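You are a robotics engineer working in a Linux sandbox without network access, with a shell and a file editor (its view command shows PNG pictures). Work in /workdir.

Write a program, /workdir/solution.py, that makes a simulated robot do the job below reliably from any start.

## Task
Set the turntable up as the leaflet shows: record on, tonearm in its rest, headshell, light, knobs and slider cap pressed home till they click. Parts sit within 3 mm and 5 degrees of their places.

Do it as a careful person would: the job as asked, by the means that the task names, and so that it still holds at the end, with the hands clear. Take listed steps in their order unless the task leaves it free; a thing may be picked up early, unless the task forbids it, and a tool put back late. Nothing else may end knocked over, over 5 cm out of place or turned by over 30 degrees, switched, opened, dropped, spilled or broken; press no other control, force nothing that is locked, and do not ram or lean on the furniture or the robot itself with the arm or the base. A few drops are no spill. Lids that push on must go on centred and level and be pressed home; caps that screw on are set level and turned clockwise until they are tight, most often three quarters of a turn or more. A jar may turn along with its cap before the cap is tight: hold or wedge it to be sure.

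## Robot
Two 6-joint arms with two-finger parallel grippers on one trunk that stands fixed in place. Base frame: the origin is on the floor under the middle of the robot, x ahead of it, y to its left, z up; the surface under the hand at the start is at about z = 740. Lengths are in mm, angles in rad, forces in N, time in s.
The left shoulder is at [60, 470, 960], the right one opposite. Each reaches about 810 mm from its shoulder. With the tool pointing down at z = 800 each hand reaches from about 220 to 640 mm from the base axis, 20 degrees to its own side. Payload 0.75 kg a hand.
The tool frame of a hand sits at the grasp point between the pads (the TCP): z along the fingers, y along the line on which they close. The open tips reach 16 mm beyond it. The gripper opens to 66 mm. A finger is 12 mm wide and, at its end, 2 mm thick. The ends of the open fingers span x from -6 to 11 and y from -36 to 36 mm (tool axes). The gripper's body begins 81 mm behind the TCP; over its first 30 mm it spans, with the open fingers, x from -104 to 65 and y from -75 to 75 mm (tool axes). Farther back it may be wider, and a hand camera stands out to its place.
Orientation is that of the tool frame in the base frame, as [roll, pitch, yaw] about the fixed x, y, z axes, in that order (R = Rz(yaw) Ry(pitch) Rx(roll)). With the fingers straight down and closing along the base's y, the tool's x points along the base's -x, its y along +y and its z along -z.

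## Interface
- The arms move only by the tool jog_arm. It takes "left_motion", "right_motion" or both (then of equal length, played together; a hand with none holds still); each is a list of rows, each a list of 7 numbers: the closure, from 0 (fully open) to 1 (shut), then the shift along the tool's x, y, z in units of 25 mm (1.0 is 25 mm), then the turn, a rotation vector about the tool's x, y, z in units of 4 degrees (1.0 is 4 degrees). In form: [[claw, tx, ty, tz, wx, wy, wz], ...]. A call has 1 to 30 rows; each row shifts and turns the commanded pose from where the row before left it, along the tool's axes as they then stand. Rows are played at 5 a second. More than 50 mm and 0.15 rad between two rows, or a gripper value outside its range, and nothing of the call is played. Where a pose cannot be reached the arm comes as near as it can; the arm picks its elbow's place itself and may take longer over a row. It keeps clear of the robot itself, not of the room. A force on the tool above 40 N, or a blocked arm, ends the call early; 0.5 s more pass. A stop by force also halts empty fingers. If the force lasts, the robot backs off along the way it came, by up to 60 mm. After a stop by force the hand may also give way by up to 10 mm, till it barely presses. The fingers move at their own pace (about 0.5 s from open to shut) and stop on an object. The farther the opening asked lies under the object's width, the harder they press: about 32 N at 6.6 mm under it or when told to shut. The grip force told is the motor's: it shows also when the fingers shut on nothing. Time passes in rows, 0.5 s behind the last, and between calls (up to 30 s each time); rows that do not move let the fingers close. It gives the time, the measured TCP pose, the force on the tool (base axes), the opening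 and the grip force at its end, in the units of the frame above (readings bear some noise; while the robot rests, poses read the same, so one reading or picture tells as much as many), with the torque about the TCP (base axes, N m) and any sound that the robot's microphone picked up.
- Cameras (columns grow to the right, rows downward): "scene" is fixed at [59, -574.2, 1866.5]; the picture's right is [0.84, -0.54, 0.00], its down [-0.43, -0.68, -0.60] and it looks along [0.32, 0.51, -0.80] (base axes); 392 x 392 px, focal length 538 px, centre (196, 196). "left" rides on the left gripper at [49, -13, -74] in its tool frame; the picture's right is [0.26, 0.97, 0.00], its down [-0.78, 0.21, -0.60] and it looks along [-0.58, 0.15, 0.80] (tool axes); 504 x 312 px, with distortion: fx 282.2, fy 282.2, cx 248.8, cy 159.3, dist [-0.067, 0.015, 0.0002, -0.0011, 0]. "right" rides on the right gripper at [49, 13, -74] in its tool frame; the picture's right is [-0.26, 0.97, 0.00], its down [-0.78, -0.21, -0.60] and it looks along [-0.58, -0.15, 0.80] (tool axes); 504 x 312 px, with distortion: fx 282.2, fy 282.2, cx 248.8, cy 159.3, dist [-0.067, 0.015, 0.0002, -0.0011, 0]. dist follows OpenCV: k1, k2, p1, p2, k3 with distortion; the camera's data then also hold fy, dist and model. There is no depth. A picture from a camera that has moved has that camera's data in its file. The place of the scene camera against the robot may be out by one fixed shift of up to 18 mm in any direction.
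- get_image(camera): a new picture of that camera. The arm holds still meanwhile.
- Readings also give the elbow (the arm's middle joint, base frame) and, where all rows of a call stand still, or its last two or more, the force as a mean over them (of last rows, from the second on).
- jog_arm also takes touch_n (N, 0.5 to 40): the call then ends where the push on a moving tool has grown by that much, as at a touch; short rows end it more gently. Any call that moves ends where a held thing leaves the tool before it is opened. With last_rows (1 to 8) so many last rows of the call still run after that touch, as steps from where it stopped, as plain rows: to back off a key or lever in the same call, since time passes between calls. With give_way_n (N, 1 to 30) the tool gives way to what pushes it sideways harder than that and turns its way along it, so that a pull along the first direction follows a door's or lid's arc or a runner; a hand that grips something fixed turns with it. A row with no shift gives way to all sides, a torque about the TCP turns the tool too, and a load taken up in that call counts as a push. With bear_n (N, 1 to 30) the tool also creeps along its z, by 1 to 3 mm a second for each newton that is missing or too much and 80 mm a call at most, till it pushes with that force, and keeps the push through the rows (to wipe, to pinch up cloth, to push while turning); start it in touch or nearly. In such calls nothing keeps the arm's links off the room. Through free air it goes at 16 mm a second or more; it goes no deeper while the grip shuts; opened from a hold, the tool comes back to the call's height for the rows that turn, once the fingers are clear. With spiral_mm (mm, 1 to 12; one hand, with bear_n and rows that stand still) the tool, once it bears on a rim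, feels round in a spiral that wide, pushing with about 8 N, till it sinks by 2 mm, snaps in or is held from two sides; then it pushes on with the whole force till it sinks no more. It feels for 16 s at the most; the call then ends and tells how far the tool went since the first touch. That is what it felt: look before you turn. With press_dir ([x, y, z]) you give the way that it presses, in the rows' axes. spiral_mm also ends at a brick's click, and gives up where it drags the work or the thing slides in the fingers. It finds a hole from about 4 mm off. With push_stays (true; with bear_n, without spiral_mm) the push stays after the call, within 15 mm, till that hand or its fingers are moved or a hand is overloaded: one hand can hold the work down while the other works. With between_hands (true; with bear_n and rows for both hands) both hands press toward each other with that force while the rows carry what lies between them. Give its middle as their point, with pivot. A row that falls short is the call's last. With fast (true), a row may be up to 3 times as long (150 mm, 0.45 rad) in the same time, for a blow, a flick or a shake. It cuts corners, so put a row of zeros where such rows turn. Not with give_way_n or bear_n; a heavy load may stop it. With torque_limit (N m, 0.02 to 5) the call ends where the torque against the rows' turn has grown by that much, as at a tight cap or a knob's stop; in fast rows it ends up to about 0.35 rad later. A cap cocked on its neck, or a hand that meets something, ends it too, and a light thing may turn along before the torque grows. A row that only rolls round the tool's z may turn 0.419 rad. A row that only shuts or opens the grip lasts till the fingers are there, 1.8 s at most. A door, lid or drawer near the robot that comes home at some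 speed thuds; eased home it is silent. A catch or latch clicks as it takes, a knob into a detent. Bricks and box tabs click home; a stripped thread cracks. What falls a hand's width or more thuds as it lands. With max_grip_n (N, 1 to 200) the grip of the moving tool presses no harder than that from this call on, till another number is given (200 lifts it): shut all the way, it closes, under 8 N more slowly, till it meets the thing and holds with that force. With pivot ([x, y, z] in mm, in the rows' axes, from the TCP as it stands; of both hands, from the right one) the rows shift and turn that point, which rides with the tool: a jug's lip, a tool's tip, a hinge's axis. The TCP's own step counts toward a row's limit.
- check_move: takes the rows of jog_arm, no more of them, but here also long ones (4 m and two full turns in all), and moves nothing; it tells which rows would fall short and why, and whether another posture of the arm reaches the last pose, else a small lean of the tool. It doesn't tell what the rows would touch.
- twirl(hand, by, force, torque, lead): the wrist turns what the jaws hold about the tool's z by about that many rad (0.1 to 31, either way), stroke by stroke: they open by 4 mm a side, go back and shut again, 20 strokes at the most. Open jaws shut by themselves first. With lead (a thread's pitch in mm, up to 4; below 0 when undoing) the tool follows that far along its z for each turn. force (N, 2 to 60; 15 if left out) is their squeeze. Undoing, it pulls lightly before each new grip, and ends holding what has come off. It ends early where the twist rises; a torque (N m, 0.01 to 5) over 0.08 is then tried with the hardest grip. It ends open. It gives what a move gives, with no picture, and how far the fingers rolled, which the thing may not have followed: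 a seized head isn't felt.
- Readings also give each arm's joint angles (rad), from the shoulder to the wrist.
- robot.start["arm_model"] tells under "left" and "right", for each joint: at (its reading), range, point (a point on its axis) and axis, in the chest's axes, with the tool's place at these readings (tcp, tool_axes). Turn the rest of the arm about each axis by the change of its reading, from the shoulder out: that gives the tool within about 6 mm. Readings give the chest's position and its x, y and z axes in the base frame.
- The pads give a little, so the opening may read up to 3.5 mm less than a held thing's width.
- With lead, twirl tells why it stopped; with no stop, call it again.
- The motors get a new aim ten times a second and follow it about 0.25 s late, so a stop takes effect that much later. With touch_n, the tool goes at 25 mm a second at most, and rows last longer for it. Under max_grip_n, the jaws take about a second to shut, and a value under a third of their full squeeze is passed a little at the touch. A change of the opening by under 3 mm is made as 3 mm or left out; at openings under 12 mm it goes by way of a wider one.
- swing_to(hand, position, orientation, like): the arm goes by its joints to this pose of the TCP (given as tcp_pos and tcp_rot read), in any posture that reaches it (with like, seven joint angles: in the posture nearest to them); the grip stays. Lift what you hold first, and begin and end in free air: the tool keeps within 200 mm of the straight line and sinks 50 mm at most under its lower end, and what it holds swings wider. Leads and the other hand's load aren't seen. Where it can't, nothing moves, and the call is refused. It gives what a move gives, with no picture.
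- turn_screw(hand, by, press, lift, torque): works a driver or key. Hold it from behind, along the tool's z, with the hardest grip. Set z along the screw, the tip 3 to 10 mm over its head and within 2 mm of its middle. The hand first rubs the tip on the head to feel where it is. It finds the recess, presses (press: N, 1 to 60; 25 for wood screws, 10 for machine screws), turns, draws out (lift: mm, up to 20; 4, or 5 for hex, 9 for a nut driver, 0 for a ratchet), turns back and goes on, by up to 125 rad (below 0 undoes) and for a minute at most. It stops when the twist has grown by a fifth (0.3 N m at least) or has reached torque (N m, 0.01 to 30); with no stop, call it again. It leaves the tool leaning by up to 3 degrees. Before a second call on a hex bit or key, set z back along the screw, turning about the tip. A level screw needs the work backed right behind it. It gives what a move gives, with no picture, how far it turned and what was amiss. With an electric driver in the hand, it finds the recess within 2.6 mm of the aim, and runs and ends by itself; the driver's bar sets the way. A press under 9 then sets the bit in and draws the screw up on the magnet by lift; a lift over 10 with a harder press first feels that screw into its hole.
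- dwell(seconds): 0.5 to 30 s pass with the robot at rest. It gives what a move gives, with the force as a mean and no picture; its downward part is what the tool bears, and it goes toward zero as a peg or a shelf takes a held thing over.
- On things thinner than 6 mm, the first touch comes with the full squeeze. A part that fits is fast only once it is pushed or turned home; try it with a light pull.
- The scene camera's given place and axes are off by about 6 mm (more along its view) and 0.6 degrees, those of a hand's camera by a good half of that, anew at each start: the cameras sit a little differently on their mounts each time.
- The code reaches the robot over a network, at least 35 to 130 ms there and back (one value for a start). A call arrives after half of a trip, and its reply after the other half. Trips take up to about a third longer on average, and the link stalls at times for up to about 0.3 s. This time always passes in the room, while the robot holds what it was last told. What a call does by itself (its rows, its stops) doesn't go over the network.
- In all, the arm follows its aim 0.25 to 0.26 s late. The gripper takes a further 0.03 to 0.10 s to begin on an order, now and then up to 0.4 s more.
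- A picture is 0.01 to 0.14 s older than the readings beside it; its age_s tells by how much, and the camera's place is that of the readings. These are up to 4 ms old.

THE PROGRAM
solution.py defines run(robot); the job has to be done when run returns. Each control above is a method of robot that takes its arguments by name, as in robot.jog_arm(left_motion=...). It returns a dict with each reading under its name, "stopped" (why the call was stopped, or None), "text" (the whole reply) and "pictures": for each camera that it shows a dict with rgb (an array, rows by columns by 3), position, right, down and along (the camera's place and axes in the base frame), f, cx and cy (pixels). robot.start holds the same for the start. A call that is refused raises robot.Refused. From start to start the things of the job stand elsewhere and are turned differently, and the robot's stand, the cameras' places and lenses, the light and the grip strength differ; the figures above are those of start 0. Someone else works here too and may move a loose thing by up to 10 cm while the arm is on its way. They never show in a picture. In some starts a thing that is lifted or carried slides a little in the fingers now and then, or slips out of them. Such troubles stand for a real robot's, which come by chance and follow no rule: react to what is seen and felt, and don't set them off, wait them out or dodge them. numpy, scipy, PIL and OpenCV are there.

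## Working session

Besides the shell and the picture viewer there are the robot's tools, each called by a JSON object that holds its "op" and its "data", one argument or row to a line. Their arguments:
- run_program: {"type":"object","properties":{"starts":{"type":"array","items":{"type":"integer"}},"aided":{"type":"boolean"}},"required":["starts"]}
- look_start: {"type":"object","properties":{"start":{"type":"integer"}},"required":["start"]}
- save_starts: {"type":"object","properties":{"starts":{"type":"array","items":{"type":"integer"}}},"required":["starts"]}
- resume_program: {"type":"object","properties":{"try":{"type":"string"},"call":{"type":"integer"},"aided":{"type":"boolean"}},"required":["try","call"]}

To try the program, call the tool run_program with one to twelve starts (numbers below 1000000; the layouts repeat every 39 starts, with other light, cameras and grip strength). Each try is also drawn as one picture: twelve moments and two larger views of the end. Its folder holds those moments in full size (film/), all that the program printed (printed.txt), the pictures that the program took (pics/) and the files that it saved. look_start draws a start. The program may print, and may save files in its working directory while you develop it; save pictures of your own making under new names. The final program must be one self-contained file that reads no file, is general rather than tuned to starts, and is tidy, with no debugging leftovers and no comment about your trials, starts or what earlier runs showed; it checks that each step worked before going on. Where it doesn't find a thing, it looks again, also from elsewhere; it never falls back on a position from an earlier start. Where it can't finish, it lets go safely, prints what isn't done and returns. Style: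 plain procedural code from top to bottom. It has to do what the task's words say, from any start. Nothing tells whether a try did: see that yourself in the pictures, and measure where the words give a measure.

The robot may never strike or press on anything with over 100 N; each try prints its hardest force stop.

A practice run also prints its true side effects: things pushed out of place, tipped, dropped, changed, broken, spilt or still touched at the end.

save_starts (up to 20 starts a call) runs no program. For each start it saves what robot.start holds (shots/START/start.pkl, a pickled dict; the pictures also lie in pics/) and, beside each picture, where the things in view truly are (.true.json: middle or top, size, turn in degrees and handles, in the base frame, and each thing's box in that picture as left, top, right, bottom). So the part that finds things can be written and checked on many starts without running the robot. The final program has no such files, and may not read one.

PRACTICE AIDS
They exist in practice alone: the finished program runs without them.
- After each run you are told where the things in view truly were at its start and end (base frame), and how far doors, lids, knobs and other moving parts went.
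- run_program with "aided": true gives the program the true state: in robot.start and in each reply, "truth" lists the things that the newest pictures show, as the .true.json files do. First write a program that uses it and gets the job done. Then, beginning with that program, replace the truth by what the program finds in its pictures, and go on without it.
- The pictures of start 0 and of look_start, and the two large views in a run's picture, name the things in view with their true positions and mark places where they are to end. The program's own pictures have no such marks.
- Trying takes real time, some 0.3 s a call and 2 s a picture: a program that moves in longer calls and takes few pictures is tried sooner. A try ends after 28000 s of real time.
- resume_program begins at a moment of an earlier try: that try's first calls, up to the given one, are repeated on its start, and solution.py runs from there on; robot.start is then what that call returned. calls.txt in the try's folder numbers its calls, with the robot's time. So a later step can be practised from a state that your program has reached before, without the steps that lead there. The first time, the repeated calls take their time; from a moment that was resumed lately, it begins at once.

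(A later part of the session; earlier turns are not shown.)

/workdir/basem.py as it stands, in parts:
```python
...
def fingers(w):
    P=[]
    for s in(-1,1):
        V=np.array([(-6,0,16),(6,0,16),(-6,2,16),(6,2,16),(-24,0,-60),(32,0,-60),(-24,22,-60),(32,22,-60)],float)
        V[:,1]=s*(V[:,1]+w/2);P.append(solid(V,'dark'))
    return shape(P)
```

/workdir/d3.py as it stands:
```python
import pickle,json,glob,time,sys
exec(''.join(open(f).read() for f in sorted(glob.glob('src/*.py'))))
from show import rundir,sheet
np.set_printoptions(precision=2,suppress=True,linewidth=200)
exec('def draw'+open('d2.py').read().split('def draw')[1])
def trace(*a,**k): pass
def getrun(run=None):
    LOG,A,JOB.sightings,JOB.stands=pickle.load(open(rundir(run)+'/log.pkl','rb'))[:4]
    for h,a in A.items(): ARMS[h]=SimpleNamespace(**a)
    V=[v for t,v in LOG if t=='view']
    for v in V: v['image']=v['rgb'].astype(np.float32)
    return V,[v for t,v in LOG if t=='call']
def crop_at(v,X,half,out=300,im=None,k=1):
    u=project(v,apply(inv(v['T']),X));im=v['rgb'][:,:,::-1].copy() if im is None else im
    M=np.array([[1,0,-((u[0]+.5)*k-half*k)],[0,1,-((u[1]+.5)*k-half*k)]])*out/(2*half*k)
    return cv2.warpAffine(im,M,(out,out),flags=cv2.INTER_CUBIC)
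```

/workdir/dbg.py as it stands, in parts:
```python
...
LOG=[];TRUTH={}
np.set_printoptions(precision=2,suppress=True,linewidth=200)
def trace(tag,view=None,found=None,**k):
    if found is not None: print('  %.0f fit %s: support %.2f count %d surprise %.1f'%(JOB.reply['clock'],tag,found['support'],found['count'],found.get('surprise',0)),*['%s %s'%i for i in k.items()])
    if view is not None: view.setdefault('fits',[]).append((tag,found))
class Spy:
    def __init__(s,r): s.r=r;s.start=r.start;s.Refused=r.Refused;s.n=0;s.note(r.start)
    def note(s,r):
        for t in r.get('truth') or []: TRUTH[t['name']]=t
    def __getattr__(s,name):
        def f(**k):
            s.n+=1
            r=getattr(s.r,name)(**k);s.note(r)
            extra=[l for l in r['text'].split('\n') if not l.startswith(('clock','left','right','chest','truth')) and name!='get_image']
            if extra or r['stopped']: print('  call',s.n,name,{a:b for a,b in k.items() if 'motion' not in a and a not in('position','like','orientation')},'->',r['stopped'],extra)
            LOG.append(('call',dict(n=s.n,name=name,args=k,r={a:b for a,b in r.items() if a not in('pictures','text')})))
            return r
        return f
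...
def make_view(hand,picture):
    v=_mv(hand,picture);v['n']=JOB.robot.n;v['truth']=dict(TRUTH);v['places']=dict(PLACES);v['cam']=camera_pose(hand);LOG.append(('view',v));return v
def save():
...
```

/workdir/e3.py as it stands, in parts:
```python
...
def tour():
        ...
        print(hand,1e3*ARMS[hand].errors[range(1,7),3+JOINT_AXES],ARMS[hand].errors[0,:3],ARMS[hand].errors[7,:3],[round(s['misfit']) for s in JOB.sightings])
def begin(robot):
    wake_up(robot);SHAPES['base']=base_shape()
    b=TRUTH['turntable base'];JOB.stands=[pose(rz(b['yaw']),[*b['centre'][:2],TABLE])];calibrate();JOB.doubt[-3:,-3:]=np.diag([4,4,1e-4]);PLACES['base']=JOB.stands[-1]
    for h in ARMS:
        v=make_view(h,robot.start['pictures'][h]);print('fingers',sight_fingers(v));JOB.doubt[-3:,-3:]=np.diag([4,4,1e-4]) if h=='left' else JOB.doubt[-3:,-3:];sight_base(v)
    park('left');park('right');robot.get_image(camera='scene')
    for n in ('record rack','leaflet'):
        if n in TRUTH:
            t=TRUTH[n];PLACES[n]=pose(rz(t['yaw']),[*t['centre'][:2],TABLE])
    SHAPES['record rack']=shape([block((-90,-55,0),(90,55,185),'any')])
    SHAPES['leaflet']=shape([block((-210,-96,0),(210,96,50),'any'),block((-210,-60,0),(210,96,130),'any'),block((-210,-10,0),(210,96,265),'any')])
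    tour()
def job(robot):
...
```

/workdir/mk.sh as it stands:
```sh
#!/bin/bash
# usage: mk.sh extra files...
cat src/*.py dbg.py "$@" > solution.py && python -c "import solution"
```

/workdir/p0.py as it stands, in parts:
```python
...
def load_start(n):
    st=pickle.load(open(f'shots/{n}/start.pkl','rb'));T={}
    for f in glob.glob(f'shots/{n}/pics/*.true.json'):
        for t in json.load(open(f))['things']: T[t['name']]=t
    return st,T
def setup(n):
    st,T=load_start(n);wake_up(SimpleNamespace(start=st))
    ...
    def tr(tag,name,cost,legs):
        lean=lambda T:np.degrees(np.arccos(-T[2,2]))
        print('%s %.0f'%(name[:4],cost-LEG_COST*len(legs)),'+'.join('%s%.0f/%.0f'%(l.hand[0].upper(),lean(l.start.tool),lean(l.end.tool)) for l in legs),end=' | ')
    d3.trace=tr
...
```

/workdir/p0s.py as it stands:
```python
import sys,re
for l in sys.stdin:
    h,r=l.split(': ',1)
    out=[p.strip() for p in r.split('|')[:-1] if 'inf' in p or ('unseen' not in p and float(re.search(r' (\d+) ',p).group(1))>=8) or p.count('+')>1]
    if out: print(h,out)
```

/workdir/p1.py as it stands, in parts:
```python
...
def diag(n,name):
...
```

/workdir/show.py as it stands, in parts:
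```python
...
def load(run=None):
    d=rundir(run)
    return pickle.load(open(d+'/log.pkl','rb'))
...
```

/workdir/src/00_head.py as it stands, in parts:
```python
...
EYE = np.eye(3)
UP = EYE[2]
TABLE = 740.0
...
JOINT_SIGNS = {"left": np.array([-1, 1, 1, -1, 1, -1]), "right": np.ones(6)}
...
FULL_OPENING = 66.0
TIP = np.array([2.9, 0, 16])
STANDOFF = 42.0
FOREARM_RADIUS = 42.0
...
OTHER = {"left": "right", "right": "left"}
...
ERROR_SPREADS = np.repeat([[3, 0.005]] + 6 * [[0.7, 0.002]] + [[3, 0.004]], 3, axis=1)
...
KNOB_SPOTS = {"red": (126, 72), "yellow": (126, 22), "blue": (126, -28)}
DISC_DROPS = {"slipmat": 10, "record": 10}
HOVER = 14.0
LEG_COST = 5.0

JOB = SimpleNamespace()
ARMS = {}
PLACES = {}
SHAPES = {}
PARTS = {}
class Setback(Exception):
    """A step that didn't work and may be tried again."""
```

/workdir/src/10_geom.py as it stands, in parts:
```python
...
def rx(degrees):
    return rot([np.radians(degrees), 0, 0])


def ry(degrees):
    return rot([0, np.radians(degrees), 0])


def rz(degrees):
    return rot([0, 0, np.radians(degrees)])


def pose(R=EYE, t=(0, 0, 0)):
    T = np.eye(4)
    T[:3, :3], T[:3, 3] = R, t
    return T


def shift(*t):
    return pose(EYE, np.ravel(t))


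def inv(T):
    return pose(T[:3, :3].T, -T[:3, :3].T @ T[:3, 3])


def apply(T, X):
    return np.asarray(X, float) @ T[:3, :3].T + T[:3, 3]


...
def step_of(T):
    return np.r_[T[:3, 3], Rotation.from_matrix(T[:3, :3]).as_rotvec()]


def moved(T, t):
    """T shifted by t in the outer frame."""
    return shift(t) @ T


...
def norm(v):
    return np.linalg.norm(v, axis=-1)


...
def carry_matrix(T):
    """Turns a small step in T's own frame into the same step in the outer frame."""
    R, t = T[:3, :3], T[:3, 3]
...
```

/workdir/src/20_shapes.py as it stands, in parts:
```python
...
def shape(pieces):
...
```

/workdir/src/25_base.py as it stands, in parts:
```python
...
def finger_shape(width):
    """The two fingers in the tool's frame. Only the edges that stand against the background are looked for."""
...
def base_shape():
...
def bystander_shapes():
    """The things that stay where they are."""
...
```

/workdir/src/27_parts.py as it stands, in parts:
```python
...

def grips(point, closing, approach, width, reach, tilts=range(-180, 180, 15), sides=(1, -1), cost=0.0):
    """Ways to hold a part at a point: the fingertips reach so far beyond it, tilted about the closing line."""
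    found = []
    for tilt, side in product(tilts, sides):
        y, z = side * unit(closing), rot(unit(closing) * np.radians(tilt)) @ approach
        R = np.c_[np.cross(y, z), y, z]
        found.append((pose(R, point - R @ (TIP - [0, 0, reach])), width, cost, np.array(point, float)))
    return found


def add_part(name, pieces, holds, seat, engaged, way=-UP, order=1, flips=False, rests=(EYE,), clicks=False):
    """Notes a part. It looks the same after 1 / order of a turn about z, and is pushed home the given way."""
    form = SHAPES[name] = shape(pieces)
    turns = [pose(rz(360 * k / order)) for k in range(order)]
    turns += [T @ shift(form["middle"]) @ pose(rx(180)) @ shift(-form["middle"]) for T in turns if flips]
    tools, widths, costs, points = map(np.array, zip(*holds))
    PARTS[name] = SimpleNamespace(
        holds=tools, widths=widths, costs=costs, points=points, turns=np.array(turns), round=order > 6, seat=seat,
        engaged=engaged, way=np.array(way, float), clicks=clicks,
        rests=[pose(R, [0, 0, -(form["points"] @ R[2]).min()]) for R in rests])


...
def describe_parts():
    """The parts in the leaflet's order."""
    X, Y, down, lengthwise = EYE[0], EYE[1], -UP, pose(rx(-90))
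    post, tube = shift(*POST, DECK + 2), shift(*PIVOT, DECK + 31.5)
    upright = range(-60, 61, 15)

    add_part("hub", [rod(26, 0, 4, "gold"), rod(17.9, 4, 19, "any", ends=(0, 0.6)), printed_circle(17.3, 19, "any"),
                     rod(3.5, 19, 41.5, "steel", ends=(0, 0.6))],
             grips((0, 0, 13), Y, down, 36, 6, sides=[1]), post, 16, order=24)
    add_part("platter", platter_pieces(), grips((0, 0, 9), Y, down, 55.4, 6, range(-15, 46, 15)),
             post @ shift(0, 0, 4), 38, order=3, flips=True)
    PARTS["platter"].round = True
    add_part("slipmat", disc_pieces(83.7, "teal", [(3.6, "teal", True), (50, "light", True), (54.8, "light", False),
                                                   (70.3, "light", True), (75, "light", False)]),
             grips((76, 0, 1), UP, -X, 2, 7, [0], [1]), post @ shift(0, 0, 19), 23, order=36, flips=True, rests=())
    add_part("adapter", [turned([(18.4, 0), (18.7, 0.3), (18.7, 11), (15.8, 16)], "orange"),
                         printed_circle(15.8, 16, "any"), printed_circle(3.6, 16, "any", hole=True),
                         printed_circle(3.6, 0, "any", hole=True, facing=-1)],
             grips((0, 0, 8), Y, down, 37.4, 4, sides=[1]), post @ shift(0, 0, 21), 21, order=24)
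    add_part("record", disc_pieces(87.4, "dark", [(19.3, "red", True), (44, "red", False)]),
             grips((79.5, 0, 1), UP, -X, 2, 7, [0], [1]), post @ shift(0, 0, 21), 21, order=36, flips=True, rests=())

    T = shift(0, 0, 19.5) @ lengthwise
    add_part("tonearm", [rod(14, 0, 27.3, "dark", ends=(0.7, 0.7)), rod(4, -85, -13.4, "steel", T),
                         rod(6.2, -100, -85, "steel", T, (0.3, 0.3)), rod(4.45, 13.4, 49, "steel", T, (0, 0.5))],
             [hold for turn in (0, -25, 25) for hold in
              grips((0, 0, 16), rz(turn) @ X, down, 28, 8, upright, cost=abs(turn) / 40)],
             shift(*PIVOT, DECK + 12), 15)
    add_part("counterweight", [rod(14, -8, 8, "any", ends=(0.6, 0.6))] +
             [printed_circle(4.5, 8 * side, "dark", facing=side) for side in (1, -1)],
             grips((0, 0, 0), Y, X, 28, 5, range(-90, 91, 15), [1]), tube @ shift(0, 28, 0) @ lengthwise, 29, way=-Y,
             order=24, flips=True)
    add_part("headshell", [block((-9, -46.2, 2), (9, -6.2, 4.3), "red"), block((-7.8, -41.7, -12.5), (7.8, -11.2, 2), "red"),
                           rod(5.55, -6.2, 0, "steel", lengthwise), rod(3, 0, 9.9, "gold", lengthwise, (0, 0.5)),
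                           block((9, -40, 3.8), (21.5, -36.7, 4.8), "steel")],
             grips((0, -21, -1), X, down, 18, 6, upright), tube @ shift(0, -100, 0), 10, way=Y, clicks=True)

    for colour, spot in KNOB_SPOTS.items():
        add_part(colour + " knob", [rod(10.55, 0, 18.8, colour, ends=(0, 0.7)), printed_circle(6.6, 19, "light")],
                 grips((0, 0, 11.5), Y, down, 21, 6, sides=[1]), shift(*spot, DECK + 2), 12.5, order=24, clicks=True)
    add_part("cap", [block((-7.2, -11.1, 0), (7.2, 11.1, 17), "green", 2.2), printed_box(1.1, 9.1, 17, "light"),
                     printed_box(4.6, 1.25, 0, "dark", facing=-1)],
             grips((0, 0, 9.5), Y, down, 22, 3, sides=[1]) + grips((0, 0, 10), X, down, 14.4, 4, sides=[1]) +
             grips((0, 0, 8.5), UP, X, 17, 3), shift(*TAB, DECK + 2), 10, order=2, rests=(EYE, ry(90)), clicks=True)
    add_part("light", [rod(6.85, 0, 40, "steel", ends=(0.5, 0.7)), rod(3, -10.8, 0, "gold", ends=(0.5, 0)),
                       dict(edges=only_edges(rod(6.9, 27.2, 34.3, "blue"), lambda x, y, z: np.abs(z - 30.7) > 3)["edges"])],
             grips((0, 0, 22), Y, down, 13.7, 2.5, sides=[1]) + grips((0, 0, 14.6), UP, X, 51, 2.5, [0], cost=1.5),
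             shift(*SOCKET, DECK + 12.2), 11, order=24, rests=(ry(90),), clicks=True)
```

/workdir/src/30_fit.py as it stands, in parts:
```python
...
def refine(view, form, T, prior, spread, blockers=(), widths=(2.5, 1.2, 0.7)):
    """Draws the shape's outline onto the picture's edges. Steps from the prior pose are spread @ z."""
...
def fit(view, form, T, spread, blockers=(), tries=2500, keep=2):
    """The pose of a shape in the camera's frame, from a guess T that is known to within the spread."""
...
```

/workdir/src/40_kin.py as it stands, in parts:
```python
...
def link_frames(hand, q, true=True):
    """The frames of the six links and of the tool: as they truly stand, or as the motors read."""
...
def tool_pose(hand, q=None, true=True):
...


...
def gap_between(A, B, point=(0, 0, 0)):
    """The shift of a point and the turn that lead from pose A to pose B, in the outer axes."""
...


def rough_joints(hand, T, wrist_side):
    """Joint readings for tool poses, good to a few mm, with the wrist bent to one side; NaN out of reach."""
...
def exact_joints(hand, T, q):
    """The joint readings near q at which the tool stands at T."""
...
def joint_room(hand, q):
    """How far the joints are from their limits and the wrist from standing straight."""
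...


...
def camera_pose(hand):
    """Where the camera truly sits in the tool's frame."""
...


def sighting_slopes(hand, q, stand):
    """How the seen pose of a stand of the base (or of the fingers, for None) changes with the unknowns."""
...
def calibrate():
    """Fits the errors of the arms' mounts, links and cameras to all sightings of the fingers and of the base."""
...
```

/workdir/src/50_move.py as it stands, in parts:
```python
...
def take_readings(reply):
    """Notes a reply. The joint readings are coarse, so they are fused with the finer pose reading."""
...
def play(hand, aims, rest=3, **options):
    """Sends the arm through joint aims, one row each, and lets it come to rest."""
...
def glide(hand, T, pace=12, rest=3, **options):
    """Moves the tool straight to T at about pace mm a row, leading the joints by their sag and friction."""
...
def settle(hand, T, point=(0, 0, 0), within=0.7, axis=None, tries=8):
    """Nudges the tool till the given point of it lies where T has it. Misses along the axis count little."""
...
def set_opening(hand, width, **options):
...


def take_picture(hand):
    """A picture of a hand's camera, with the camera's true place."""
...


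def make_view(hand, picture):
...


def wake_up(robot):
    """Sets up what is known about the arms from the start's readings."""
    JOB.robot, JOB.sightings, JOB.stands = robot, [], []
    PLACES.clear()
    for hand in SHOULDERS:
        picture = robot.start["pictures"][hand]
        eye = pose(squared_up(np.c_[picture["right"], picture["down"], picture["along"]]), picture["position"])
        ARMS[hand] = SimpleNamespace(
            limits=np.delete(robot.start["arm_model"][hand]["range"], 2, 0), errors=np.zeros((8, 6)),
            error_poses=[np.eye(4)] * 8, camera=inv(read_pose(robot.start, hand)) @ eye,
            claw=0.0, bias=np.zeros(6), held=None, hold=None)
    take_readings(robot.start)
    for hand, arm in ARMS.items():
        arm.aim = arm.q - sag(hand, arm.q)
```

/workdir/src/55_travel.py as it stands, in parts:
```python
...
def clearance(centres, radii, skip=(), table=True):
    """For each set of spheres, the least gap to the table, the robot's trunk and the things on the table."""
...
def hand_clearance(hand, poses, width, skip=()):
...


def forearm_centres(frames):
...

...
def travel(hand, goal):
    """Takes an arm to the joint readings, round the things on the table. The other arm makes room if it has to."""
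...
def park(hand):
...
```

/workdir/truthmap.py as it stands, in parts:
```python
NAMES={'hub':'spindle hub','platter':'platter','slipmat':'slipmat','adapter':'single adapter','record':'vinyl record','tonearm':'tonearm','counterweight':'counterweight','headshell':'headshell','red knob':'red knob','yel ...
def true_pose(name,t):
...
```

```bash
cd /workdir; cat > src/70_plan.py <<'E'
# ---------------------------------------------------------------- choosing hands and holds
# A stop is a pose of a part, with all the stances in which a hand can hold it there.
# A leg takes the part from one stop to another in one hand and with one hold.

def seat_poses(name):
    """Poses in which a part may be brought to its seat. A disc comes in a little aslant and is let go above it."""
    part, seat = PARTS[name], PLACES["base"] @ PARTS[name].seat
    if name in DISCS:
        return np.array([seat @ pose(rz(turn)) @ shift(0, 0, 10) @ pose(ry(-slant))
                         for turn in range(0, 360, 5) for slant in (3, 6)])
    if name == "platter":
        return np.array([seat @ pose(rz(turn)) @ T for turn in range(0, 120, 10) for T in part.turns])
    return seat @ part.turns


def askew_tools(name, tools):
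    """Tool poses that meet a part a little askew, so that it turns as the fingers shut, and what they cost."""
    tips, found = tools @ shift(TIP - [0, 0, 5]), [(tools, 0.0)]
    for angle in (-13, -7, 7, 13):
        found.append((tips @ pose(rx(angle)) @ shift([0, 0, 5] - TIP), 2 + abs(angle) / 3))
    for angle in (-36, -24, -12, 12, 24, 36) if name in ("light", "cap") else ():
        turned_tips = tips.copy()
        turned_tips[..., :3, :3] = rz(angle) @ tips[..., :3, :3]
        found.append((turned_tips @ shift([0, 0, 5] - TIP), 2 + abs(angle) / 6))
    return found


def make_stop(name, holds, poses, leave, seat=False, askew=False):
    """The reachable stances for a part in any of the poses, from which it can be taken away by the shift leave."""
    exact, found = poses[None] @ holds[:, None], []
    for tools, price in askew_tools(name, exact) if askew else [(exact, 0.0)]:
        wrist = tools[..., 2, 3] - 97 * tools[..., 2, 2] - 60 * np.abs(tools[..., 2, 1])
        hold, turn = np.nonzero((tools[..., 2, 2] < 0.1) & (wrist > TABLE + 10) & (seat | (np.abs(tools[..., 2, 1]) < 0.3)))
        tools = tools[hold, turn]
        extra = price + (np.arccos(np.clip(-tools[:, 2, 2], -1, 1)) / 0.9) ** 2
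        extra += (name not in DISCS) * (1 if seat else 30) * exact[hold, turn, 2, 1] ** 2
        for (h, hand), side in product(enumerate(ARMS), (1, -1)):
            q = np.array([rough_joints(hand, T, side) for T in (tools, tools @ shift(0, 0, -STANDOFF), shift(leave) @ tools)])
            room = joint_room(hand, q).min(0) - (np.ptp(q, axis=0).max(1) > 0.8)
            bend = (q[..., 2] * JOINT_SIGNS[hand][2]).min(0)
            cost = extra + 2 * np.exp(-np.maximum(room, 0) / 0.12) + 3 * np.exp((0.35 - bend) / 0.3) + 0.25 * np.abs(q[0, :, 3])
            k = np.flatnonzero(room > 0.02)
            found.append((h * len(holds) + hold[k], cost[k], tools[k], poses[turn[k]], q[1, k], q[2, k], np.full(len(k), price > 0)))
    stop = dict(zip(("way", "cost", "tool", "pose", "back", "away", "askew"), map(np.concatenate, zip(*found))))
    return SimpleNamespace(**stop, opening=np.zeros(len(stop["way"])), leave=leave, seat=seat)


def check_stance(name, stop, k, hand, width):
    """Settles how far the fingers open in a stance, and adds to its cost for passing close to other things."""
    T, options = stop.tool[k], []
    path = np.array([T @ shift(0, 0, -back) for back in (0, 10, 24, STANDOFF)] + [moved(T, stop.leave)])
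    forearm = clearance(forearm_centres(link_frames(hand, stop.back[k][None])), FOREARM_RADIUS)[0]
    skew = np.abs(np.sin(np.arccos(np.abs(T[:3, 1] @ stop.pose[k][:3, :3]).max().clip(0, 1)))) * stop.askew[k]
    for play_room, price in ((16, 0), (8, 0.5 if stop.seat else 1.5)):
        opening = min(FULL_OPENING, width + play_room + 30 * skew)
        gap = min(hand_clearance(hand, path, opening, [name]).min(), forearm)
        options.append((price + 3 * np.exp(-gap / 2) if gap > 0.3 else np.inf, opening))
        if options[0][0] < 1.2:
            break
    price, stop.opening[k] = min(options)
    stop.cost[k] += price


def free_spots(name):
    """A few spots spread over the table at which a part can be set down."""
    grid = np.array([(x, y, TABLE + 12) for x in range(250, 520, 15) for y in range(-345, 346, 15)], float)
    gaps = clearance(grid[:, None], np.array([SHAPES[name]["radius"] + 5]), [name], table=False)
    spots = []
    for aim in ((300, 0), (330, 130), (330, -130), (360, 260), (360, -260), (450, 240), (450, -240)):
        k = np.argmin(norm(grid[:, :2] - aim) - 5 * gaps + 1000 * (gaps < 5))
        if gaps[k] >= 5 and all(norm(grid[k, :2] - other[:2]) > 50 for other in spots):
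            spots.append(grid[k] - [0, 0, 12])
    return spots


def staging_poses(name):
    part = PARTS[name]
    for spot, rest in product(free_spots(name), part.rests):
        centred = moved(rest, -(rest[:3, :3] @ SHAPES[name]["middle"]) * [1, 1, 0])
        for turn in range(0, 360, 360 if len(part.turns) > 6 and abs(rest[2, 2]) > 0.9 else 30):
            yield pose(rz(turn), spot) @ centred


def best_route(name, stops, widths, prices, held=None):
    """The cheapest chain of legs from the first stop to the second, by way of the others."""
    def cheapest(stop):
        costs = np.full(2 * len(widths), np.inf)
        np.minimum.at(costs, stop.way, stop.cost)
        return costs + np.tile(prices, 2) / 2

    costs = np.array([cheapest(stop) for stop in stops])
    if held:
        costs[0] = np.where(np.arange(costs.shape[1]) == held, 0, np.inf)
    while True:
        to_go, routes = np.full(len(stops), np.inf), [[] for _ in stops]
        to_go[1] = 0
        for _ in range(3):
            onward = (costs + to_go[:, None])[1:]
            ends, total = onward.argmin(0) + 1, costs + onward.min(0) + LEG_COST
            routes = [[(a, ends[w], w)] + routes[ends[w]] if total[a, w] < to_go[a] else routes[a]
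                      for a, w in enumerate(total.argmin(1))]
            to_go = np.minimum(to_go, total.min(1))
        legs, settled = [], True
        for a, b, way in routes[0]:
            hand, hold = list(ARMS)[way // len(widths)], way % len(widths)
            ends = []
            for i in (a, b)[bool(held) and a == 0:]:
                stop = stops[i]
                k = np.argmin(np.where(stop.way == way, stop.cost, np.inf))
                if not stop.opening[k]:
                    check_stance(name, stop, k, hand, widths[hold])
                    costs[i], settled = cheapest(stop), False
                ends.append(SimpleNamespace(**{key: getattr(stop, key)[k] for key in STANCE_KEYS}, leave=stop.leave, seat=stop.seat))
            legs.append(SimpleNamespace(hand=hand, hold=hold, start=ends[0], end=ends[-1]))
        if settled:
            return to_go[0], legs


def plan_legs(name, hand=None, by_way_of_table=False):
    """How to bring a part to its seat, from where it lies or from the hand that has it: the cost and the legs."""
    part, lift = PARTS[name], UP * (42 if name in DISCS else 22)
    holds, widths, prices, held = part.holds, part.widths, part.costs, None
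    if hand:
        holds, widths, prices = np.r_[holds, [inv(ARMS[hand].hold)]], np.r_[widths, ARMS[hand].width + 2], np.r_[prices, 0]
        held = (list(ARMS).index(hand) + 1) * len(holds) - 1
    seat = make_stop(name, holds, seat_poses(name), PLACES["base"][:3, :3] @ part.way * -(part.engaged + part.hover), seat=True)
    if by_way_of_table:
        seat.cost[seat.way == held] = np.inf
    start = np.zeros((0, 4, 4)) if hand else PLACES[name] @ part.turns
    stops = [make_stop(name, holds, start, lift), seat]
    cost, legs = best_route(name, stops, widths, prices, held)
    if cost > 2 * LEG_COST + 3:
        stops[0] = make_stop(name, holds, start, lift, askew=True)
        stops += [make_stop(name, holds, T @ part.turns, lift) for T in staging_poses(name)]
        for stop in stops[2:] if hand else ():
            stop.cost[(stop.way % len(holds) == len(holds) - 1) & (stop.way != held)] = np.inf
        cost, legs = best_route(name, stops, widths, prices, held)
    trace("plan", name=name, cost=cost, legs=legs)
    return cost, legs


E
python - <<'E'
s=open('/workdir/src/00_head.py').read()
s=s.replace('''DISC_DROPS = {"slipmat": 10, "record": 10}
HOVER = 14.0
''','''DISCS = ("slipmat", "record")
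STANCE_KEYS = ("tool", "pose", "back", "away", "askew", "opening")
''')
open('/workdir/src/00_head.py','w').write(s)
s=open('/workdir/src/27_parts.py').read()
s=s.replace("tilts=range(-180, 180, 15)","tilts=np.arange(-180, 180, 7.5)").replace("upright = range(-60, 61, 15)","upright = np.arange(-67.5, 68, 7.5)").replace("range(-15, 46, 15)","np.arange(-15, 53, 7.5)").replace("range(-90, 91, 15)","np.arange(-90, 91, 7.5)").replace("order=24","order=36")
s=s.replace("rests=(EYE,), clicks=False)","rests=(EYE,), clicks=False, hover=12)").replace("clicks=clicks,","clicks=clicks, hover=hover,").replace("order=36, flips=True)\n    add_part(\"headshell\"","order=36, flips=True, hover=7)\n    add_part(\"headshell\"").replace("10, way=Y, clicks=True)","10, way=Y, clicks=True, hover=8)")
s=s.replace("""                 grips((0, 0, 11.5), Y, down, 21, 6, sides=[1]),""","""                 grips((0, 0, 11.5), Y, down, 21, 6, sides=[1]) + grips((0, 0, 14), Y, down, 21, 4, upright, [1], 1.5),
                """)
open('/workdir/src/27_parts.py','w').write(s)
s=open('/workdir/p0.py').read()
s=s.replace("'%s%.0f/%.0f'%(l.hand[0].upper(),","'%s%s%.0f/%.0f'%(l.hand[0].upper(),'*'*int(l.start.askew),")
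s=s.replace("    return st,T\nif","    return st,T\nif")
open('/workdir/p0.py','w').write(s)
E
(timeout 570 python p0.py 0 10 13 19 21 24 25 > v/p1.txt &  timeout 570 python p0.py 26 27 29 30 35 36 37 > v/p2.txt; wait); cat v/p1.txt v/p2.txt | python p0s.py;  cat v/p1.txt v/p2.txt | awk '{print $NF}' | xargs
```

```text
0 [445.  23.] -89 ['ligh inf']
10 [540.  65.] -82 ['coun 15 R67/23+L45/52']
19 [415. -16.] -91 ['ligh 15 R*24/23+R30/60']
21 [500.  20.] -88 ['reco 9 L*21/84']
24 [524. -41.] -90 ['reco 13 L*51/84', 'cap inf']
25 [448.  53.] 92 ['head 12 R*13/0+L7/7']
26 [583.  12.] -87 ['reco 11 L*32/84', 'coun inf']
27 [405. -25.] -88 ['ligh inf']
29 [519. -30.] -84 ['cap 12 R*53/37']
30 [609. -44.] -87 ['reco 12 L*42/84', 'coun inf']
35 [560.  56.] -90 ['reco 12 L*24/84', 'coun inf', 'cap 11 R45/45+R23/67']
36 [535. -20.] -89 ['reco 11 L*32/84', 'cap 9 R*45/45', 'ligh 13 R*40/0+R23/67']
13s 8s 21s 15s 4s 11s 14s 4s 15s 5s 3s 6s 9s 4s
```

```bash
cd /workdir; cat > src/60_sight.py <<'E'
# ---------------------------------------------------------------- measuring things that are about where expected

def blockers_in(view, but):
    """The fingers and all things other than the named one, as they stand in a camera's frame."""
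    eye = inv(view["T"])
    found = [(finger_shape(view["width"]), inv(camera_pose(view["hand"])), 0.8)]
    found += [(SHAPES[name], eye @ T, 0.3) for name, T in PLACES.items() if name != but and name != "base"]
    if "base" in PLACES and but != "base":
        found.append((SHAPES["base"], eye @ PLACES["base"], -0.5))
    for hand, arm in ARMS.items():
        if arm.held not in (None, but):
            found.append((SHAPES[arm.held], eye @ tool_pose(hand) @ arm.hold, 1.5))
        if hand != view["hand"]:
            found.append((finger_shape(arm.width), eye @ tool_pose(hand), 2))
    return found


def add_sighting(view, found, stand):
    JOB.sightings.append(dict(hand=view["hand"], q=view["q"], stand=stand, T=found["T"], information=found["information"]))
    calibrate()
    view["T"] = tool_pose(view["hand"], view["q"]) @ camera_pose(view["hand"])


def sight_fingers(view):
    """Measures how the camera sits against the fingers."""
    eye = ARMS[view["hand"]].camera
    found = fit(view, finger_shape(view["width"]), inv(eye), carry_matrix(eye) * ERROR_SPREADS[7], tries=4000)
    if found["support"] > 0.7:
        add_sighting(view, found, None)
    return found["support"] > 0.7


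def note_base():
    """Brings the base and the parts that sit on it up to date."""
    PLACES["base"] = JOB.stands[-1]
    for name, T in JOB.seated.items():
        PLACES[name] = PLACES["base"] @ T


def sight_base(view, learn=True):
    """The base's pose as this picture shows it, or None. The arm's calibration learns from it."""
    stand = len(JOB.stands) - 1
    expected, A, noise = sighting_slopes(view["hand"], view["q"], stand)
    spread = np.linalg.cholesky(2 * A @ JOB.doubt @ A.T + 16 * noise)
    blockers = blockers_in(view, "base")
    found = fit(view, SHAPES["base"], expected, spread, blockers, tries=6000, keep=3)
    trace("base", view, found)
    if found["support"] < 0.7 or found["count"] < 60:
        return None
    if learn and found["count"] > 100:
        add_sighting(view, refine(view, SHAPES["base"], found["T"], found["T"], 3 * spread, blockers, (1, 0.7)), stand)
        note_base()
    return view["T"] @ found["T"]


def measure(view, name, T, axes, sizes, tries=2500):
    """Fits a thing whose pose T is known to within the sizes: three shifts and three turns in the frame axes."""
    spread = carry_matrix(inv(T) @ axes) * sizes
    found = fit(view, SHAPES[name], inv(view["T"]) @ T, spread, blockers_in(view, name), tries)
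    trace(name, view, found)
    return SimpleNamespace(T=view["T"] @ found["T"], support=found["support"], count=found["count"],
                           evidence=found["evidence"], good=found["support"] > 0.6 and found["count"] > 25)


def sight_lying(view, name, doubt=3.0):
    """Measures a thing that lies near its noted place, and notes the new one."""
    T = PLACES[name]
    tilt = 0.03 if name in DISCS else 0.008
    found = measure(view, name, T, shift(apply(T, SHAPES[name]["middle"])), [doubt, doubt, 1, tilt, tilt, doubt / 50])
    if found.good:
        PLACES[name] = found.T
    return found.good


def sight_held(view, hand):
    """Measures how a part sits in a hand."""
    arm, tool = ARMS[hand], tool_pose(hand)
    for sizes in ([2, 0.6, 2, 0.025, 0.06, 0.025], [6, 1, 6, 0.12, 0.3, 0.15]):
        found = measure(view, arm.held, tool @ arm.hold, tool @ shift(TIP - [0, 0, 5]), sizes)
        if found.good:
            trace("hold", change=step_of(inv(tool) @ found.T @ inv(arm.hold)))
            arm.hold = inv(tool) @ found.T
            return True
    return False


E
cat > src/80_handle.py <<'E'
# ---------------------------------------------------------------- picking up and putting down

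def go_to(hand, T, like):
    travel(hand, exact_joints(hand, T, like))
    play(hand, [], rest=3)


def pick_up(name, leg):
    hand, arm, stance = leg.hand, ARMS[leg.hand], leg.start
    set_opening(hand, stance.opening)
    go_to(hand, stance.tool @ shift(0, 0, -STANDOFF), stance.back)
    before = PLACES[name]
    if not sight_lying(take_picture(hand), name):
        raise Setback(f"the {name} isn't where it was")
    T = PLACES[name] @ inv(before) @ stance.tool
    glide(hand, T @ shift(0, 0, -16), pace=8)
    trace("glide", miss=gap_between(tool_pose(hand), T @ shift(0, 0, -16), TIP))
    settle(hand, T @ shift(0, 0, -16), TIP, 1.2, T[:3, 2])
    glide(hand, T, pace=5)
    trace("glide", miss=gap_between(tool_pose(hand), T, TIP))
    settle(hand, T, TIP, 1.0)
    trace("settled", miss=gap_between(tool_pose(hand), T, TIP))
    set_opening(hand, 0)
    trace("shut", width=arm.width, wanted=PARTS[name].widths[leg.hold], miss=gap_between(tool_pose(hand), T, TIP))
    arm.held, arm.hold = name, inv(tool_pose(hand)) @ PLACES.pop(name)
    glide(hand, moved(tool_pose(hand), stance.leave), pace=6)
    trace("lifted", width=arm.width, miss=gap_between(tool_pose(hand), moved(T, stance.leave), TIP))
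    if not sight_held(take_picture(hand), hand):
        raise Setback(f"the {name} isn't in the hand")


def let_go(hand, opening):
    """Opens the fingers and draws them back."""
    arm = ARMS[hand]
    PLACES[arm.held], arm.held = tool_pose(hand) @ arm.hold, None
    glide(hand, tool_pose(hand))
    set_opening(hand, opening)
    glide(hand, tool_pose(hand) @ shift(0, 0, -STANDOFF), pace=6)


def set_down(name, leg):
    hand, stance = leg.hand, leg.end
    go_to(hand, moved(stance.tool, stance.leave), stance.away)
    sight_held(take_picture(hand), hand)
    T = stance.pose @ inv(ARMS[hand].hold)
    glide(hand, moved(T, 4 * UP), pace=6)
    glide(hand, moved(T, -1.5 * UP), pace=3)
    trace("down", miss=gap_between(tool_pose(hand), T, TIP))
    let_go(hand, stance.opening)
    sight_lying(take_picture(hand), name)


def press(hand, way, force, rows=8, **options):
    return play(hand, [], rest=rows, bear_n=force, press_dir=(way @ tool_pose(hand, ARMS[hand].aim, true=False)[:3, :3]).tolist(), **options)


def seat_part(name, leg):
    hand, arm, stance, part = leg.hand, ARMS[leg.hand], leg.end, PARTS[name]
    hover = moved(stance.tool, stance.leave)
    go_to(hand, hover @ shift(0, 0, -25), stance.away)
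    sight_base(take_picture(hand))
    glide(hand, hover, pace=8)
    view = take_picture(hand)
    base = sight_base(view)
    base = PLACES["base"] if base is None else base
    sight_held(view, hand)
    goal = base @ inv(leg.base) @ stance.pose
    way = base[:3, :3] @ part.way
    T = goal @ inv(arm.hold)
    nose = apply(arm.hold, part.nose)

    def off():
        gap = gap_between(T, tool_pose(hand), nose)
        return np.r_[gap[:3] @ base[:3, :3], np.degrees(gap[3:] @ base[:3, :3])]

    entry = moved(T, -way * (part.engaged + 3))
    glide(hand, entry, pace=4)
    trace("entry", off=off())
    settle(hand, entry, nose, 0.5, way)
    trace("settled", off=off())
    take_picture(hand)
    for depth in np.linspace(part.engaged, 0, int(part.engaged / 7) + 2)[1:]:
        glide(hand, moved(T, -way * depth), pace=3)
        trace("in", depth=depth, off=off(), force=arm.force)
        if -off()[:3] @ part.way > depth + 3:
            press(hand, way, 10, spiral_mm=4)
            trace("spiral", off=off(), force=arm.force)
            break
    for force in (5, 12, 20, 28) if part.clicks else (5, 10):
        press(hand, way, force)
        trace("pressed", n=force, off=off(), force=arm.force)
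    take_picture(hand)
    let_go(hand, stance.opening)
    view = take_picture(hand)
    base = sight_base(view)
    base = PLACES["base"] if base is None else base
    found = measure(view, name, PLACES[name], shift(PLACES[name][:3, 3]), [2, 2, 2, 0.04, 0.04, 0.04])
    JOB.seated[name] = inv(base) @ found.T
    trace("result", off=(inv(base) @ found.T)[:3, 3] - part.seat[:3, 3], tilt=np.degrees(np.arccos(min(1, abs((base @ part.seat)[:3, 2] @ found.T[:3, 2])))))
    note_base()


def fit_part(name):
    while True:
        _, legs = plan_legs(name)
        if not legs:
            raise Setback("no plan")
        park(OTHER[legs[0].hand])
        pick_up(name, legs[0])
        _, legs = plan_legs(name, legs[0].hand)
        if legs[0].end.seat:
            legs[0].base = PLACES["base"]
            return seat_part(name, legs[0])
        set_down(name, legs[0])


E
python - <<'E'
s=open('/workdir/src/27_parts.py').read()
s=s.replace("clicks=clicks, hover=hover,","clicks=clicks, hover=hover, nose=nose,").replace("clicks=False, hover=12)","clicks=False, hover=12,\n             nose=(0, 0, 0))")
s=s.replace("clicks=True, hover=8)","clicks=True, hover=8, nose=(0, 10, 0))").replace("rests=(ry(90),), clicks=True)","rests=(ry(90),), clicks=True, nose=(0, 0, -11))")
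open('/workdir/src/27_parts.py','w').write(s)
s=open('/workdir/src/50_move.py').read()
s=s.replace("JOB.robot, JOB.sightings, JOB.stands = robot, [], []","JOB.robot, JOB.sightings, JOB.stands, JOB.seated = robot, [], [], {}")
open('/workdir/src/50_move.py','w').write(s)
s=open('/workdir/dbg.py').read()
a=s.index('def trace');b=s.index('class Spy')
s=s[:a]+'''def fmt(x):
    if isinstance(x,np.ndarray): return '['+' '.join('%.1f'%(v*(57.3 if len(x)==6 and i>2 and fmt.rad else 1)) for i,v in enumerate(x))+']'
    return '%.1f'%x if isinstance(x,float) else str(x)
def trace(tag,view=None,found=None,**k):
    head='%4d %4.0f '%(JOB.robot.n,JOB.reply['clock'])
    if tag=='plan':
        lean=lambda T:np.degrees(np.arccos(-T[2,2]))
        print(head+'PLAN %s %.1f'%(k['name'],k['cost']-LEG_COST*len(k['legs'])),'+'.join('%s%s%.0f/%.0f(%s)'%(l.hand[0].upper(),'*'*int(l.start.askew),lean(l.start.tool),lean(l.end.tool),'cam below' if l.end.tool[2,0]<0 else 'cam above') for l in k['legs']));return
    o=[]
    for a,b in k.items(): fmt.rad=a in('miss','change');o.append(a+' '+fmt(b))
    if found is not None: o.insert(0,'v%d support %.2f count %d surprise %.1f'%(view['i'],found['support'],found['count'],found.get('surprise',0)));view.setdefault('fits',[]).append((tag,found))
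    print(head+tag,*o)
def snap(label):
    n=JOB.robot.n;print('SNAP',n,label)
    pickle.dump((n,{h:dict(vars(a)) for h,a in ARMS.items()},{k:v for k,v in vars(JOB).items() if k not in('robot','reply')},PLACES,TRUTH),open('snap%d.pkl'%n,'wb'))
def restore(robot,path):
    n,A,J,P,T=pickle.load(open(path,'rb'));robot.n=n;JOB.robot=robot;vars(JOB).update(J);PLACES.update(P);TRUTH.update(T)
    for h,a in A.items(): ARMS[h]=SimpleNamespace(**a)
    SHAPES['base']=base_shape();SHAPES.update(bystander_shapes());describe_parts();take_readings(robot.start)
'''+s[b:]
s=s.replace("v['n']=JOB.robot.n;","v['n']=JOB.robot.n;v['i']=sum(t=='view' for t,_ in LOG);")
s+=open('/workdir/truthmap.py').read()
open('/workdir/dbg.py','w').write(s)
s=open('/workdir/e3.py').read()
t=s[:s.index('def begin')]
t+='''def begin(robot):
    wake_up(robot);SHAPES['base']=base_shape();SHAPES.update(bystander_shapes());describe_parts()
    b=TRUTH['turntable base'];JOB.stands=[pose(rz(b['yaw']),[*b['centre'][:2],TABLE])];calibrate();JOB.doubt[-3:,-3:]=np.diag([4,4,1e-4]);PLACES['base']=JOB.stands[-1]
    for h in ARMS:
        v=make_view(h,robot.start['pictures'][h]);print('fingers',sight_fingers(v));JOB.doubt[-3:,-3:]=np.diag([4,4,1e-4]) if h=='left' else JOB.doubt[-3:,-3:];sight_base(v)
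    park('left');park('right');robot.get_image(camera='scene')
    from_truth();tour();from_truth()
def from_truth(names=NAMES):
    D=PLACES['base']@inv(true_pose('base',TRUTH['turntable base']));D=shift(PLACES['base'][:3,3]-true_pose('base',TRUTH['turntable base'])[:3,3])
    for k in names:
        if NAMES[k] in TRUTH and k!='base': PLACES[k]=D@true_pose(k,TRUTH[NAMES[k]])
'''
open('/workdir/aided.py','w').write(t)
E
cat > e4.py <<'E'
def job(robot):
    begin(robot);print(JOB.reply.keys())
    for name in ('yellow knob','hub','platter','tonearm','counterweight','headshell','cap','light'):
        snap(name);from_truth([name])
        try: fit_part(name)
        except Setback as e:
            print('SETBACK',e)
            if any(a.held for a in ARMS.values()): return
E
./mk.sh aided.py e4.py
```

```text
(no output)
```

{"op": "run_program", "data": {
  "starts": [34],
  "aided": true
}}

```text
start 34: the program ran to its end; ended at 249 s after 184 calls; force stops 0; side effects: sd head is still touched; picture: runs/012_start34/film.png
truly, at the start (base frame, mm): turntable base middle [409.0, 17.0, 780.0], turned -96.0 degrees; spindle hub middle [217.0, 132.0, 761.0], turned -94.0 degrees; platter middle [287.0, 290.0, 747.0], turned -83.0 degrees; slipmat middle [503.0, 296.0, 832.0], turned -94.0 degrees; single adapter middle [203.0, -48.0, 748.0], turned -88.0 degrees; vinyl record middle [561.0, 292.0, 835.0], turned -94.0 degrees; tonearm middle [429.0, -189.0, 753.0], turned -94.0 degrees; counterweight middle [371.0, -258.0, 770.0], turned -91.0 degrees; headshell middle [271.0, -198.0, 749.0], turned -97.0 degrees; target light middle [378.0, -329.0, 747.0], turned 121.0 degrees; yellow knob middle [252.0, -258.0, 749.0], turned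 51.0 degrees; blue knob middle [238.0, 51.0, 749.0], turned 85.0 degrees; slider cap middle [565.0, -265.0, 747.0], turned -84.0 degrees; record rack middle [533.0, 294.0, 760.0], turned -94.0 degrees; parts block middle [396.0, -257.0, 750.0], turned -91.0 degrees; leaflet middle [712.0, -54.0, 873.0], turned -97.0 degrees
truly, at the end (base frame, mm): turntable base middle [403.0, 13.0, 780.0], turned -98.0 degrees; spindle hub middle [217.0, 132.0, 761.0], turned -94.0 degrees; platter middle [425.0, 73.0, 792.0], turned 142.0 degrees; slipmat middle [503.0, 296.0, 832.0], turned -94.0 degrees; single adapter middle [203.0, -48.0, 748.0], turned -88.0 degrees; vinyl record middle [561.0, 292.0, 835.0], turned -94.0 degrees; tonearm middle [419.0, -48.0, 811.0], turned -98.0 degrees; counterweight middle [466.0, -54.0, 816.0], turned 82.0 degrees; headshell middle [272.0, -197.0, 772.0], turned -98.0 degrees; target light middle [378.0, -329.0, 747.0], turned 121.0 degrees; red knob middle [209.0, -119.0, 749.0], turned 122.0 degrees; yellow knob middle [202.0, -195.0, 749.0], turned 56.0 degrees; blue knob middle [238.0, 51.0, 749.0], turned 85.0 degrees; slider cap middle [565.0, -265.0, 747.0], turned -84.0 degrees; parts block middle [395.0, -259.0, 750.0], turned -89.0 degrees
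 259 surprise 0.3
 126  170 result off [-0.0 0.4 -0.9] tilt 0.5
SNAP 126 counterweight
 126  170 PLAN counterweight 0.8 R7/21(cam above)
 131  176 counterweight v31 support 0.99 count 89 surprise 1.6
 132  179 glide miss [1.4 2.5 2.0 0.3 -0.6 -0.3]
 135  183 glide miss [1.1 -0.6 -1.3 0.1 -0.1 0.1]
 143  193 settled miss [0.5 0.6 0.5 -0.0 -0.2 0.1]
 144  194 shut width 26.9 wanted 28 miss [0.3 1.4 -0.1 0.2 -0.2 -0.3]
 145  196 lifted width 26.9 miss [-0.3 1.9 0.2 0.3 -0.1 -0.5]
 146  196 counterweight v32 support 0.82 count 122 surprise 2.3
 146  196 hold change [-0.3 -1.4 -1.1 -0.1 0.2 0.3]
 146  196 PLAN counterweight 0.6 R22/22(cam above)
 150  202 base v33 support 0.83 count 109 surprise 0.4
 152  204 base v34 support 0.85 count 64 surprise 0.5
 152  204 counterweight v34 support 0.88 count 124 surprise 0.4
 152  204 hold change [-0.0 -0.0 -0.0 0.0 -0.3 -0.6]
 153  206 entry off [1.1 31.9 -4.3 -0.0 -0.3 -0.2]
 161  215 settled off [0.4 32.4 0.0 -0.1 -0.3 -0.0]
 163  217 in depth 23.2 off [1.1 27.3 0.1 0.1 0.6 -0.5] force [12.5 9.7 -3.8]
  call 164 jog_arm {'bear_n': 10, 'press_dir': [-0.9771094268675711, -0.031205373063436074, -0.21043619607495537], 'spiral_mm': 4} -> stopped in row 8 (right hand): it sank and bears again, or is held from two sides; the commanded pose is now the measured one ['the right tool went since the first touch: [-38.1, 1.8, 1.0]', 'stopped in row 8 (right hand): it sank and bears again, or is held from two sides; the commanded pose is now the measured one']
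 164  222 spiral off [3.8 -10.7 1.5 0.8 0.2 -1.7] force [12.5 8.8 -4.2]
 165  225 pressed n 5 off [4.2 -10.7 0.4 1.4 0.7 -2.4] force [10.0 8.1 -2.2]
 166  227 pressed n 10 off [7.7 -15.5 1.2 1.6 0.7 -3.1] force [13.7 10.6 -3.2]
 171  232 base v37 support 0.25 count 255 surprise 6.2
 171  232 counterweight v37 support 1.00 count 15 surprise 0.5
 171  232 result off [8.0 -14.5 1.0] tilt 3.7
SNAP 171 headshell
 171  232 PLAN headshell 0.5 R0/0(cam above)
 176  238 headshell v38 support 0.94 count 143 surprise 2.8
 177  240 glide miss [0.7 1.3 0.6 0.3 -0.0 0.2]
 179  243 glide miss [0.0 -1.7 -0.6 -0.5 -0.2 -0.5]
 181  246 settled miss [-0.5 0.3 0.3 -0.0 0.0 0.4]
 182  247 shut width 15.6 wanted 18 miss [-0.3 -0.3 0.2 -0.1 -0.1 0.1]
 183  249 lifted width 15.6 miss [-1.2 -1.3 0.0 -0.2 -0.0 0.4]
 184  249 headshell v39 support 0.86 count 103 surprise 1.2
 184  249 hold change [0.4 -0.3 -2.1 -0.4 0.0 0.1]
 184  249 PLAN headshell 0.2 R1/1(cam below)
SETBACK no clear way for the arm
```

```bash
cd /workdir; sed -n '17,95p' runs/012_start34/printed.txt | cut -c1-420
```

```text
  40   47 base v13 support 0.98 count 446 surprise 0.4
  43   50 base v14 support 0.98 count 471 surprise 0.2
  46   54 base v15 support 0.93 count 444 surprise 0.4
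left [  1.06  -0.96   4.78 -13.19   9.58  -0.03] [-0.56  1.89  1.67] [ 1.55 -0.17  1.07] [0, 0, 1, 1, 1, 1, 1, 1, 1, 1, 0, 1, 0, 0, 1, 0, 0, 0]
dict_keys(['stopped', 'text', 'clock', 'left_tcp_pos', 'left_tcp_rot', 'left_ft_force', 'left_mean force', 'left_torque', 'left_gripper_width', 'left_grasp_force', 'left_joint angles', 'left_elbow', 'right_tcp_pos', 'right_tcp_rot', 'right_ft_force', 'right_mean force', 'right_torque', 'right_gripper_width', 'right_grasp_force', 'right_joint angles', 'right_elbow', "left joints allow a turn about the tool's z of", 'c
SNAP 46 yellow knob
  46   54 PLAN yellow knob 0.6 R7/7(cam above)
  51   61 yellow knob v16 support 0.00 count 136 surprise 0.0
SETBACK the yellow knob isn't where it was
SNAP 51 hub
  51   61 PLAN hub 0.5 L7/7(cam above)
SETBACK no clear way for the arm
SNAP 53 platter
  53   65 PLAN platter 1.3 L0/0(cam above)
  57   70 platter v17 support 0.76 count 594 surprise 1.6
  58   72 glide miss [1.8 0.1 1.2 -0.2 -0.4 0.3]
  61   77 glide miss [1.3 -2.8 0.9 -0.3 -0.1 -0.2]
  63   79 settled miss [0.1 -0.1 -0.9 0.3 0.1 0.3]
  64   80 shut width 55.8 wanted 55.4 miss [-0.0 -0.7 -0.7 -0.0 0.2 0.2]
  65   83 lifted width 55.8 miss [0.7 -0.6 0.7 -0.1 -0.1 0.2]
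  66   83 platter v18 support 0.69 count 533 surprise 1.2
  66   83 hold change [0.4 0.7 -0.4 0.3 0.1 -0.1]
  66   83 PLAN platter 0.3 L1/1(cam below)
  70   88 base v19 support 0.98 count 159 surprise 0.7
  72   90 base v20 support 0.87 count 154 surprise 0.6
  72   90 platter v20 support 0.63 count 533 surprise 0.6
  72   90 hold change [-0.4 -0.4 0.1 -0.4 0.1 -0.1]
  73   92 entry off [-0.7 1.4 41.4 0.2 -0.0 0.3]
  81  102 settled off [0.7 -0.4 42.2 -0.1 -0.0 0.2]
  83  104 in depth 31.7 off [-1.3 -3.0 30.1 -0.3 0.1 -0.2] force [0.7 -1.2 -0.9]
  84  106 in depth 25.3 off [0.6 0.2 25.6 0.1 -0.0 -0.1] force [-6.3 6.5 -2.5]
  85  108 in depth 19.0 off [0.9 -0.2 19.4 -0.1 -0.0 0.1] force [-0.0 -0.1 -0.8]
  86  110 in depth 12.7 off [0.5 -0.3 12.6 -0.3 0.1 0.1] force [-0.1 -0.8 -0.9]
  87  112 in depth 6.3 off [0.1 -0.6 6.6 -0.1 -0.1 0.1] force [-0.3 -0.2 -0.6]
  88  114 in depth 0.0 off [-0.1 -0.8 -0.3 -0.2 0.1 0.1] force [-1.8 1.6 -1.4]
  89  116 pressed n 5 off [1.2 1.1 -2.9 0.3 -0.3 -0.2] force [0.2 -0.8 4.7]
  90  118 pressed n 10 off [1.6 1.8 -3.0 0.5 -0.4 -0.2] force [0.5 -1.3 8.2]
  95  125 base v23 support 0.83 count 282 surprise 0.7
  95  125 platter v23 support 0.71 count 544 surprise 2.0
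  95  125 result off [1.5 1.3 -6.7] tilt 0.3
SNAP 95 tonearm
  95  125 PLAN tonearm 1.8 R15/15(cam above)
 100  133 tonearm v24 support 0.82 count 263 surprise 1.0
 101  136 glide miss [-0.1 -0.7 0.9 -0.3 -0.0 0.1]
 102  138 glide miss [-0.8 1.3 -0.8 0.4 0.2 0.2]
 104  140 settled miss [0.1 -0.1 -0.0 0.2 -0.0 -0.5]
 105  142 shut width 26.2 wanted 28 miss [0.5 0.5 0.4 0.4 0.0 -0.9]
 106  144 lifted width 26.2 miss [1.4 1.6 0.8 0.6 0.0 -0.9]
 107  144 tonearm v25 support 0.79 count 183 surprise 0.8
 107  144 hold change [0.1 0.4 -0.2 -0.4 0.2 -0.2]
 107  144 PLAN tonearm 0.4 R15/15(cam above)
 111  148 base v26 support 0.96 count 263 surprise 0.4
 113  150 base v27 support 0.97 count 222 surprise 0.4
 113  150 tonearm v27 support 0.70 count 201 surprise 1.2
 113  150 hold change [0.2 0.0 -0.0 -0.4 3.8 0.1]
 114  152 entry off [-0.7 0.5 18.0 -0.0 0.2 0.2]
 115  154 settled off [0.0 0.3 18.5 -0.1 -0.1 0.4]
 117  156 in depth 10.0 off [-0.3 1.6 10.8 0.3 0.1 -0.2] force [0.2 0.2 2.4]
 118  157 in depth 5.0 off [0.1 0.8 6.1 0.2 0.3 -0.2] force [0.2 -1.1 2.1]
 119  159 in depth 0.0 off [0.1 0.5 1.4 -0.1 -0.1 0.2] force [-4.3 -5.9 2.1]
 120  162 pressed n 5 off [-0.6 1.0 -0.2 -0.0 -0.0 0.3] force [-5.6 -7.2 6.9]
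 121  164 pressed n 10 off [-0.8 1.0 -0.6 0.1 -0.0 0.3] force [-4.6 -5.3 11.0]
 126  170 base v30 support 0.95 count 336 surprise 1.2
 126  170 tonearm v30 support 0.68 count 259 surprise 0.3
 126  170 result off [-0.0 0.4 -0.9] tilt 0.5
SNAP 126 counterweight
 126  170 PLAN counterweight 0.8 R7/21(cam above)
 131  176 counterweight v31 support 0.99 count 89 surprise 1.6
 132  179 glide miss [1.4 2.5 2.0 0.3 -0.6 -0.3]
 135  183 glide miss [1.1 -0.6 -1.3 0.1 -0.1 0.1]
 143  193 settled miss [0.5 0.6 0.5 -0.0 -0.2 0.1]
 144  194 shut width 26.9 wanted 28 miss [0.3 1.4 -0.1 0.2 -0.2 -0.3]
 145  196 lifted width 26.9 miss [-0.3 1.9 0.2 0.3 -0.1 -0.5]
 146  196 counterweight v32 support 0.82 count 122 surprise 2.3
 146  196 hold change [-0.3 -1.4 -1.1 -0.1 0.2 0.3]
 146  196 PLAN counterweight 0.6 R22/22(cam above)
 150  202 base v33 support 0.83 count 109 surprise 0.4
 152  204 base v34 support 0.85 count 64 surprise 0.5
 152  204 counterweight v34 support 0.88 count 124 surprise 0.4
```

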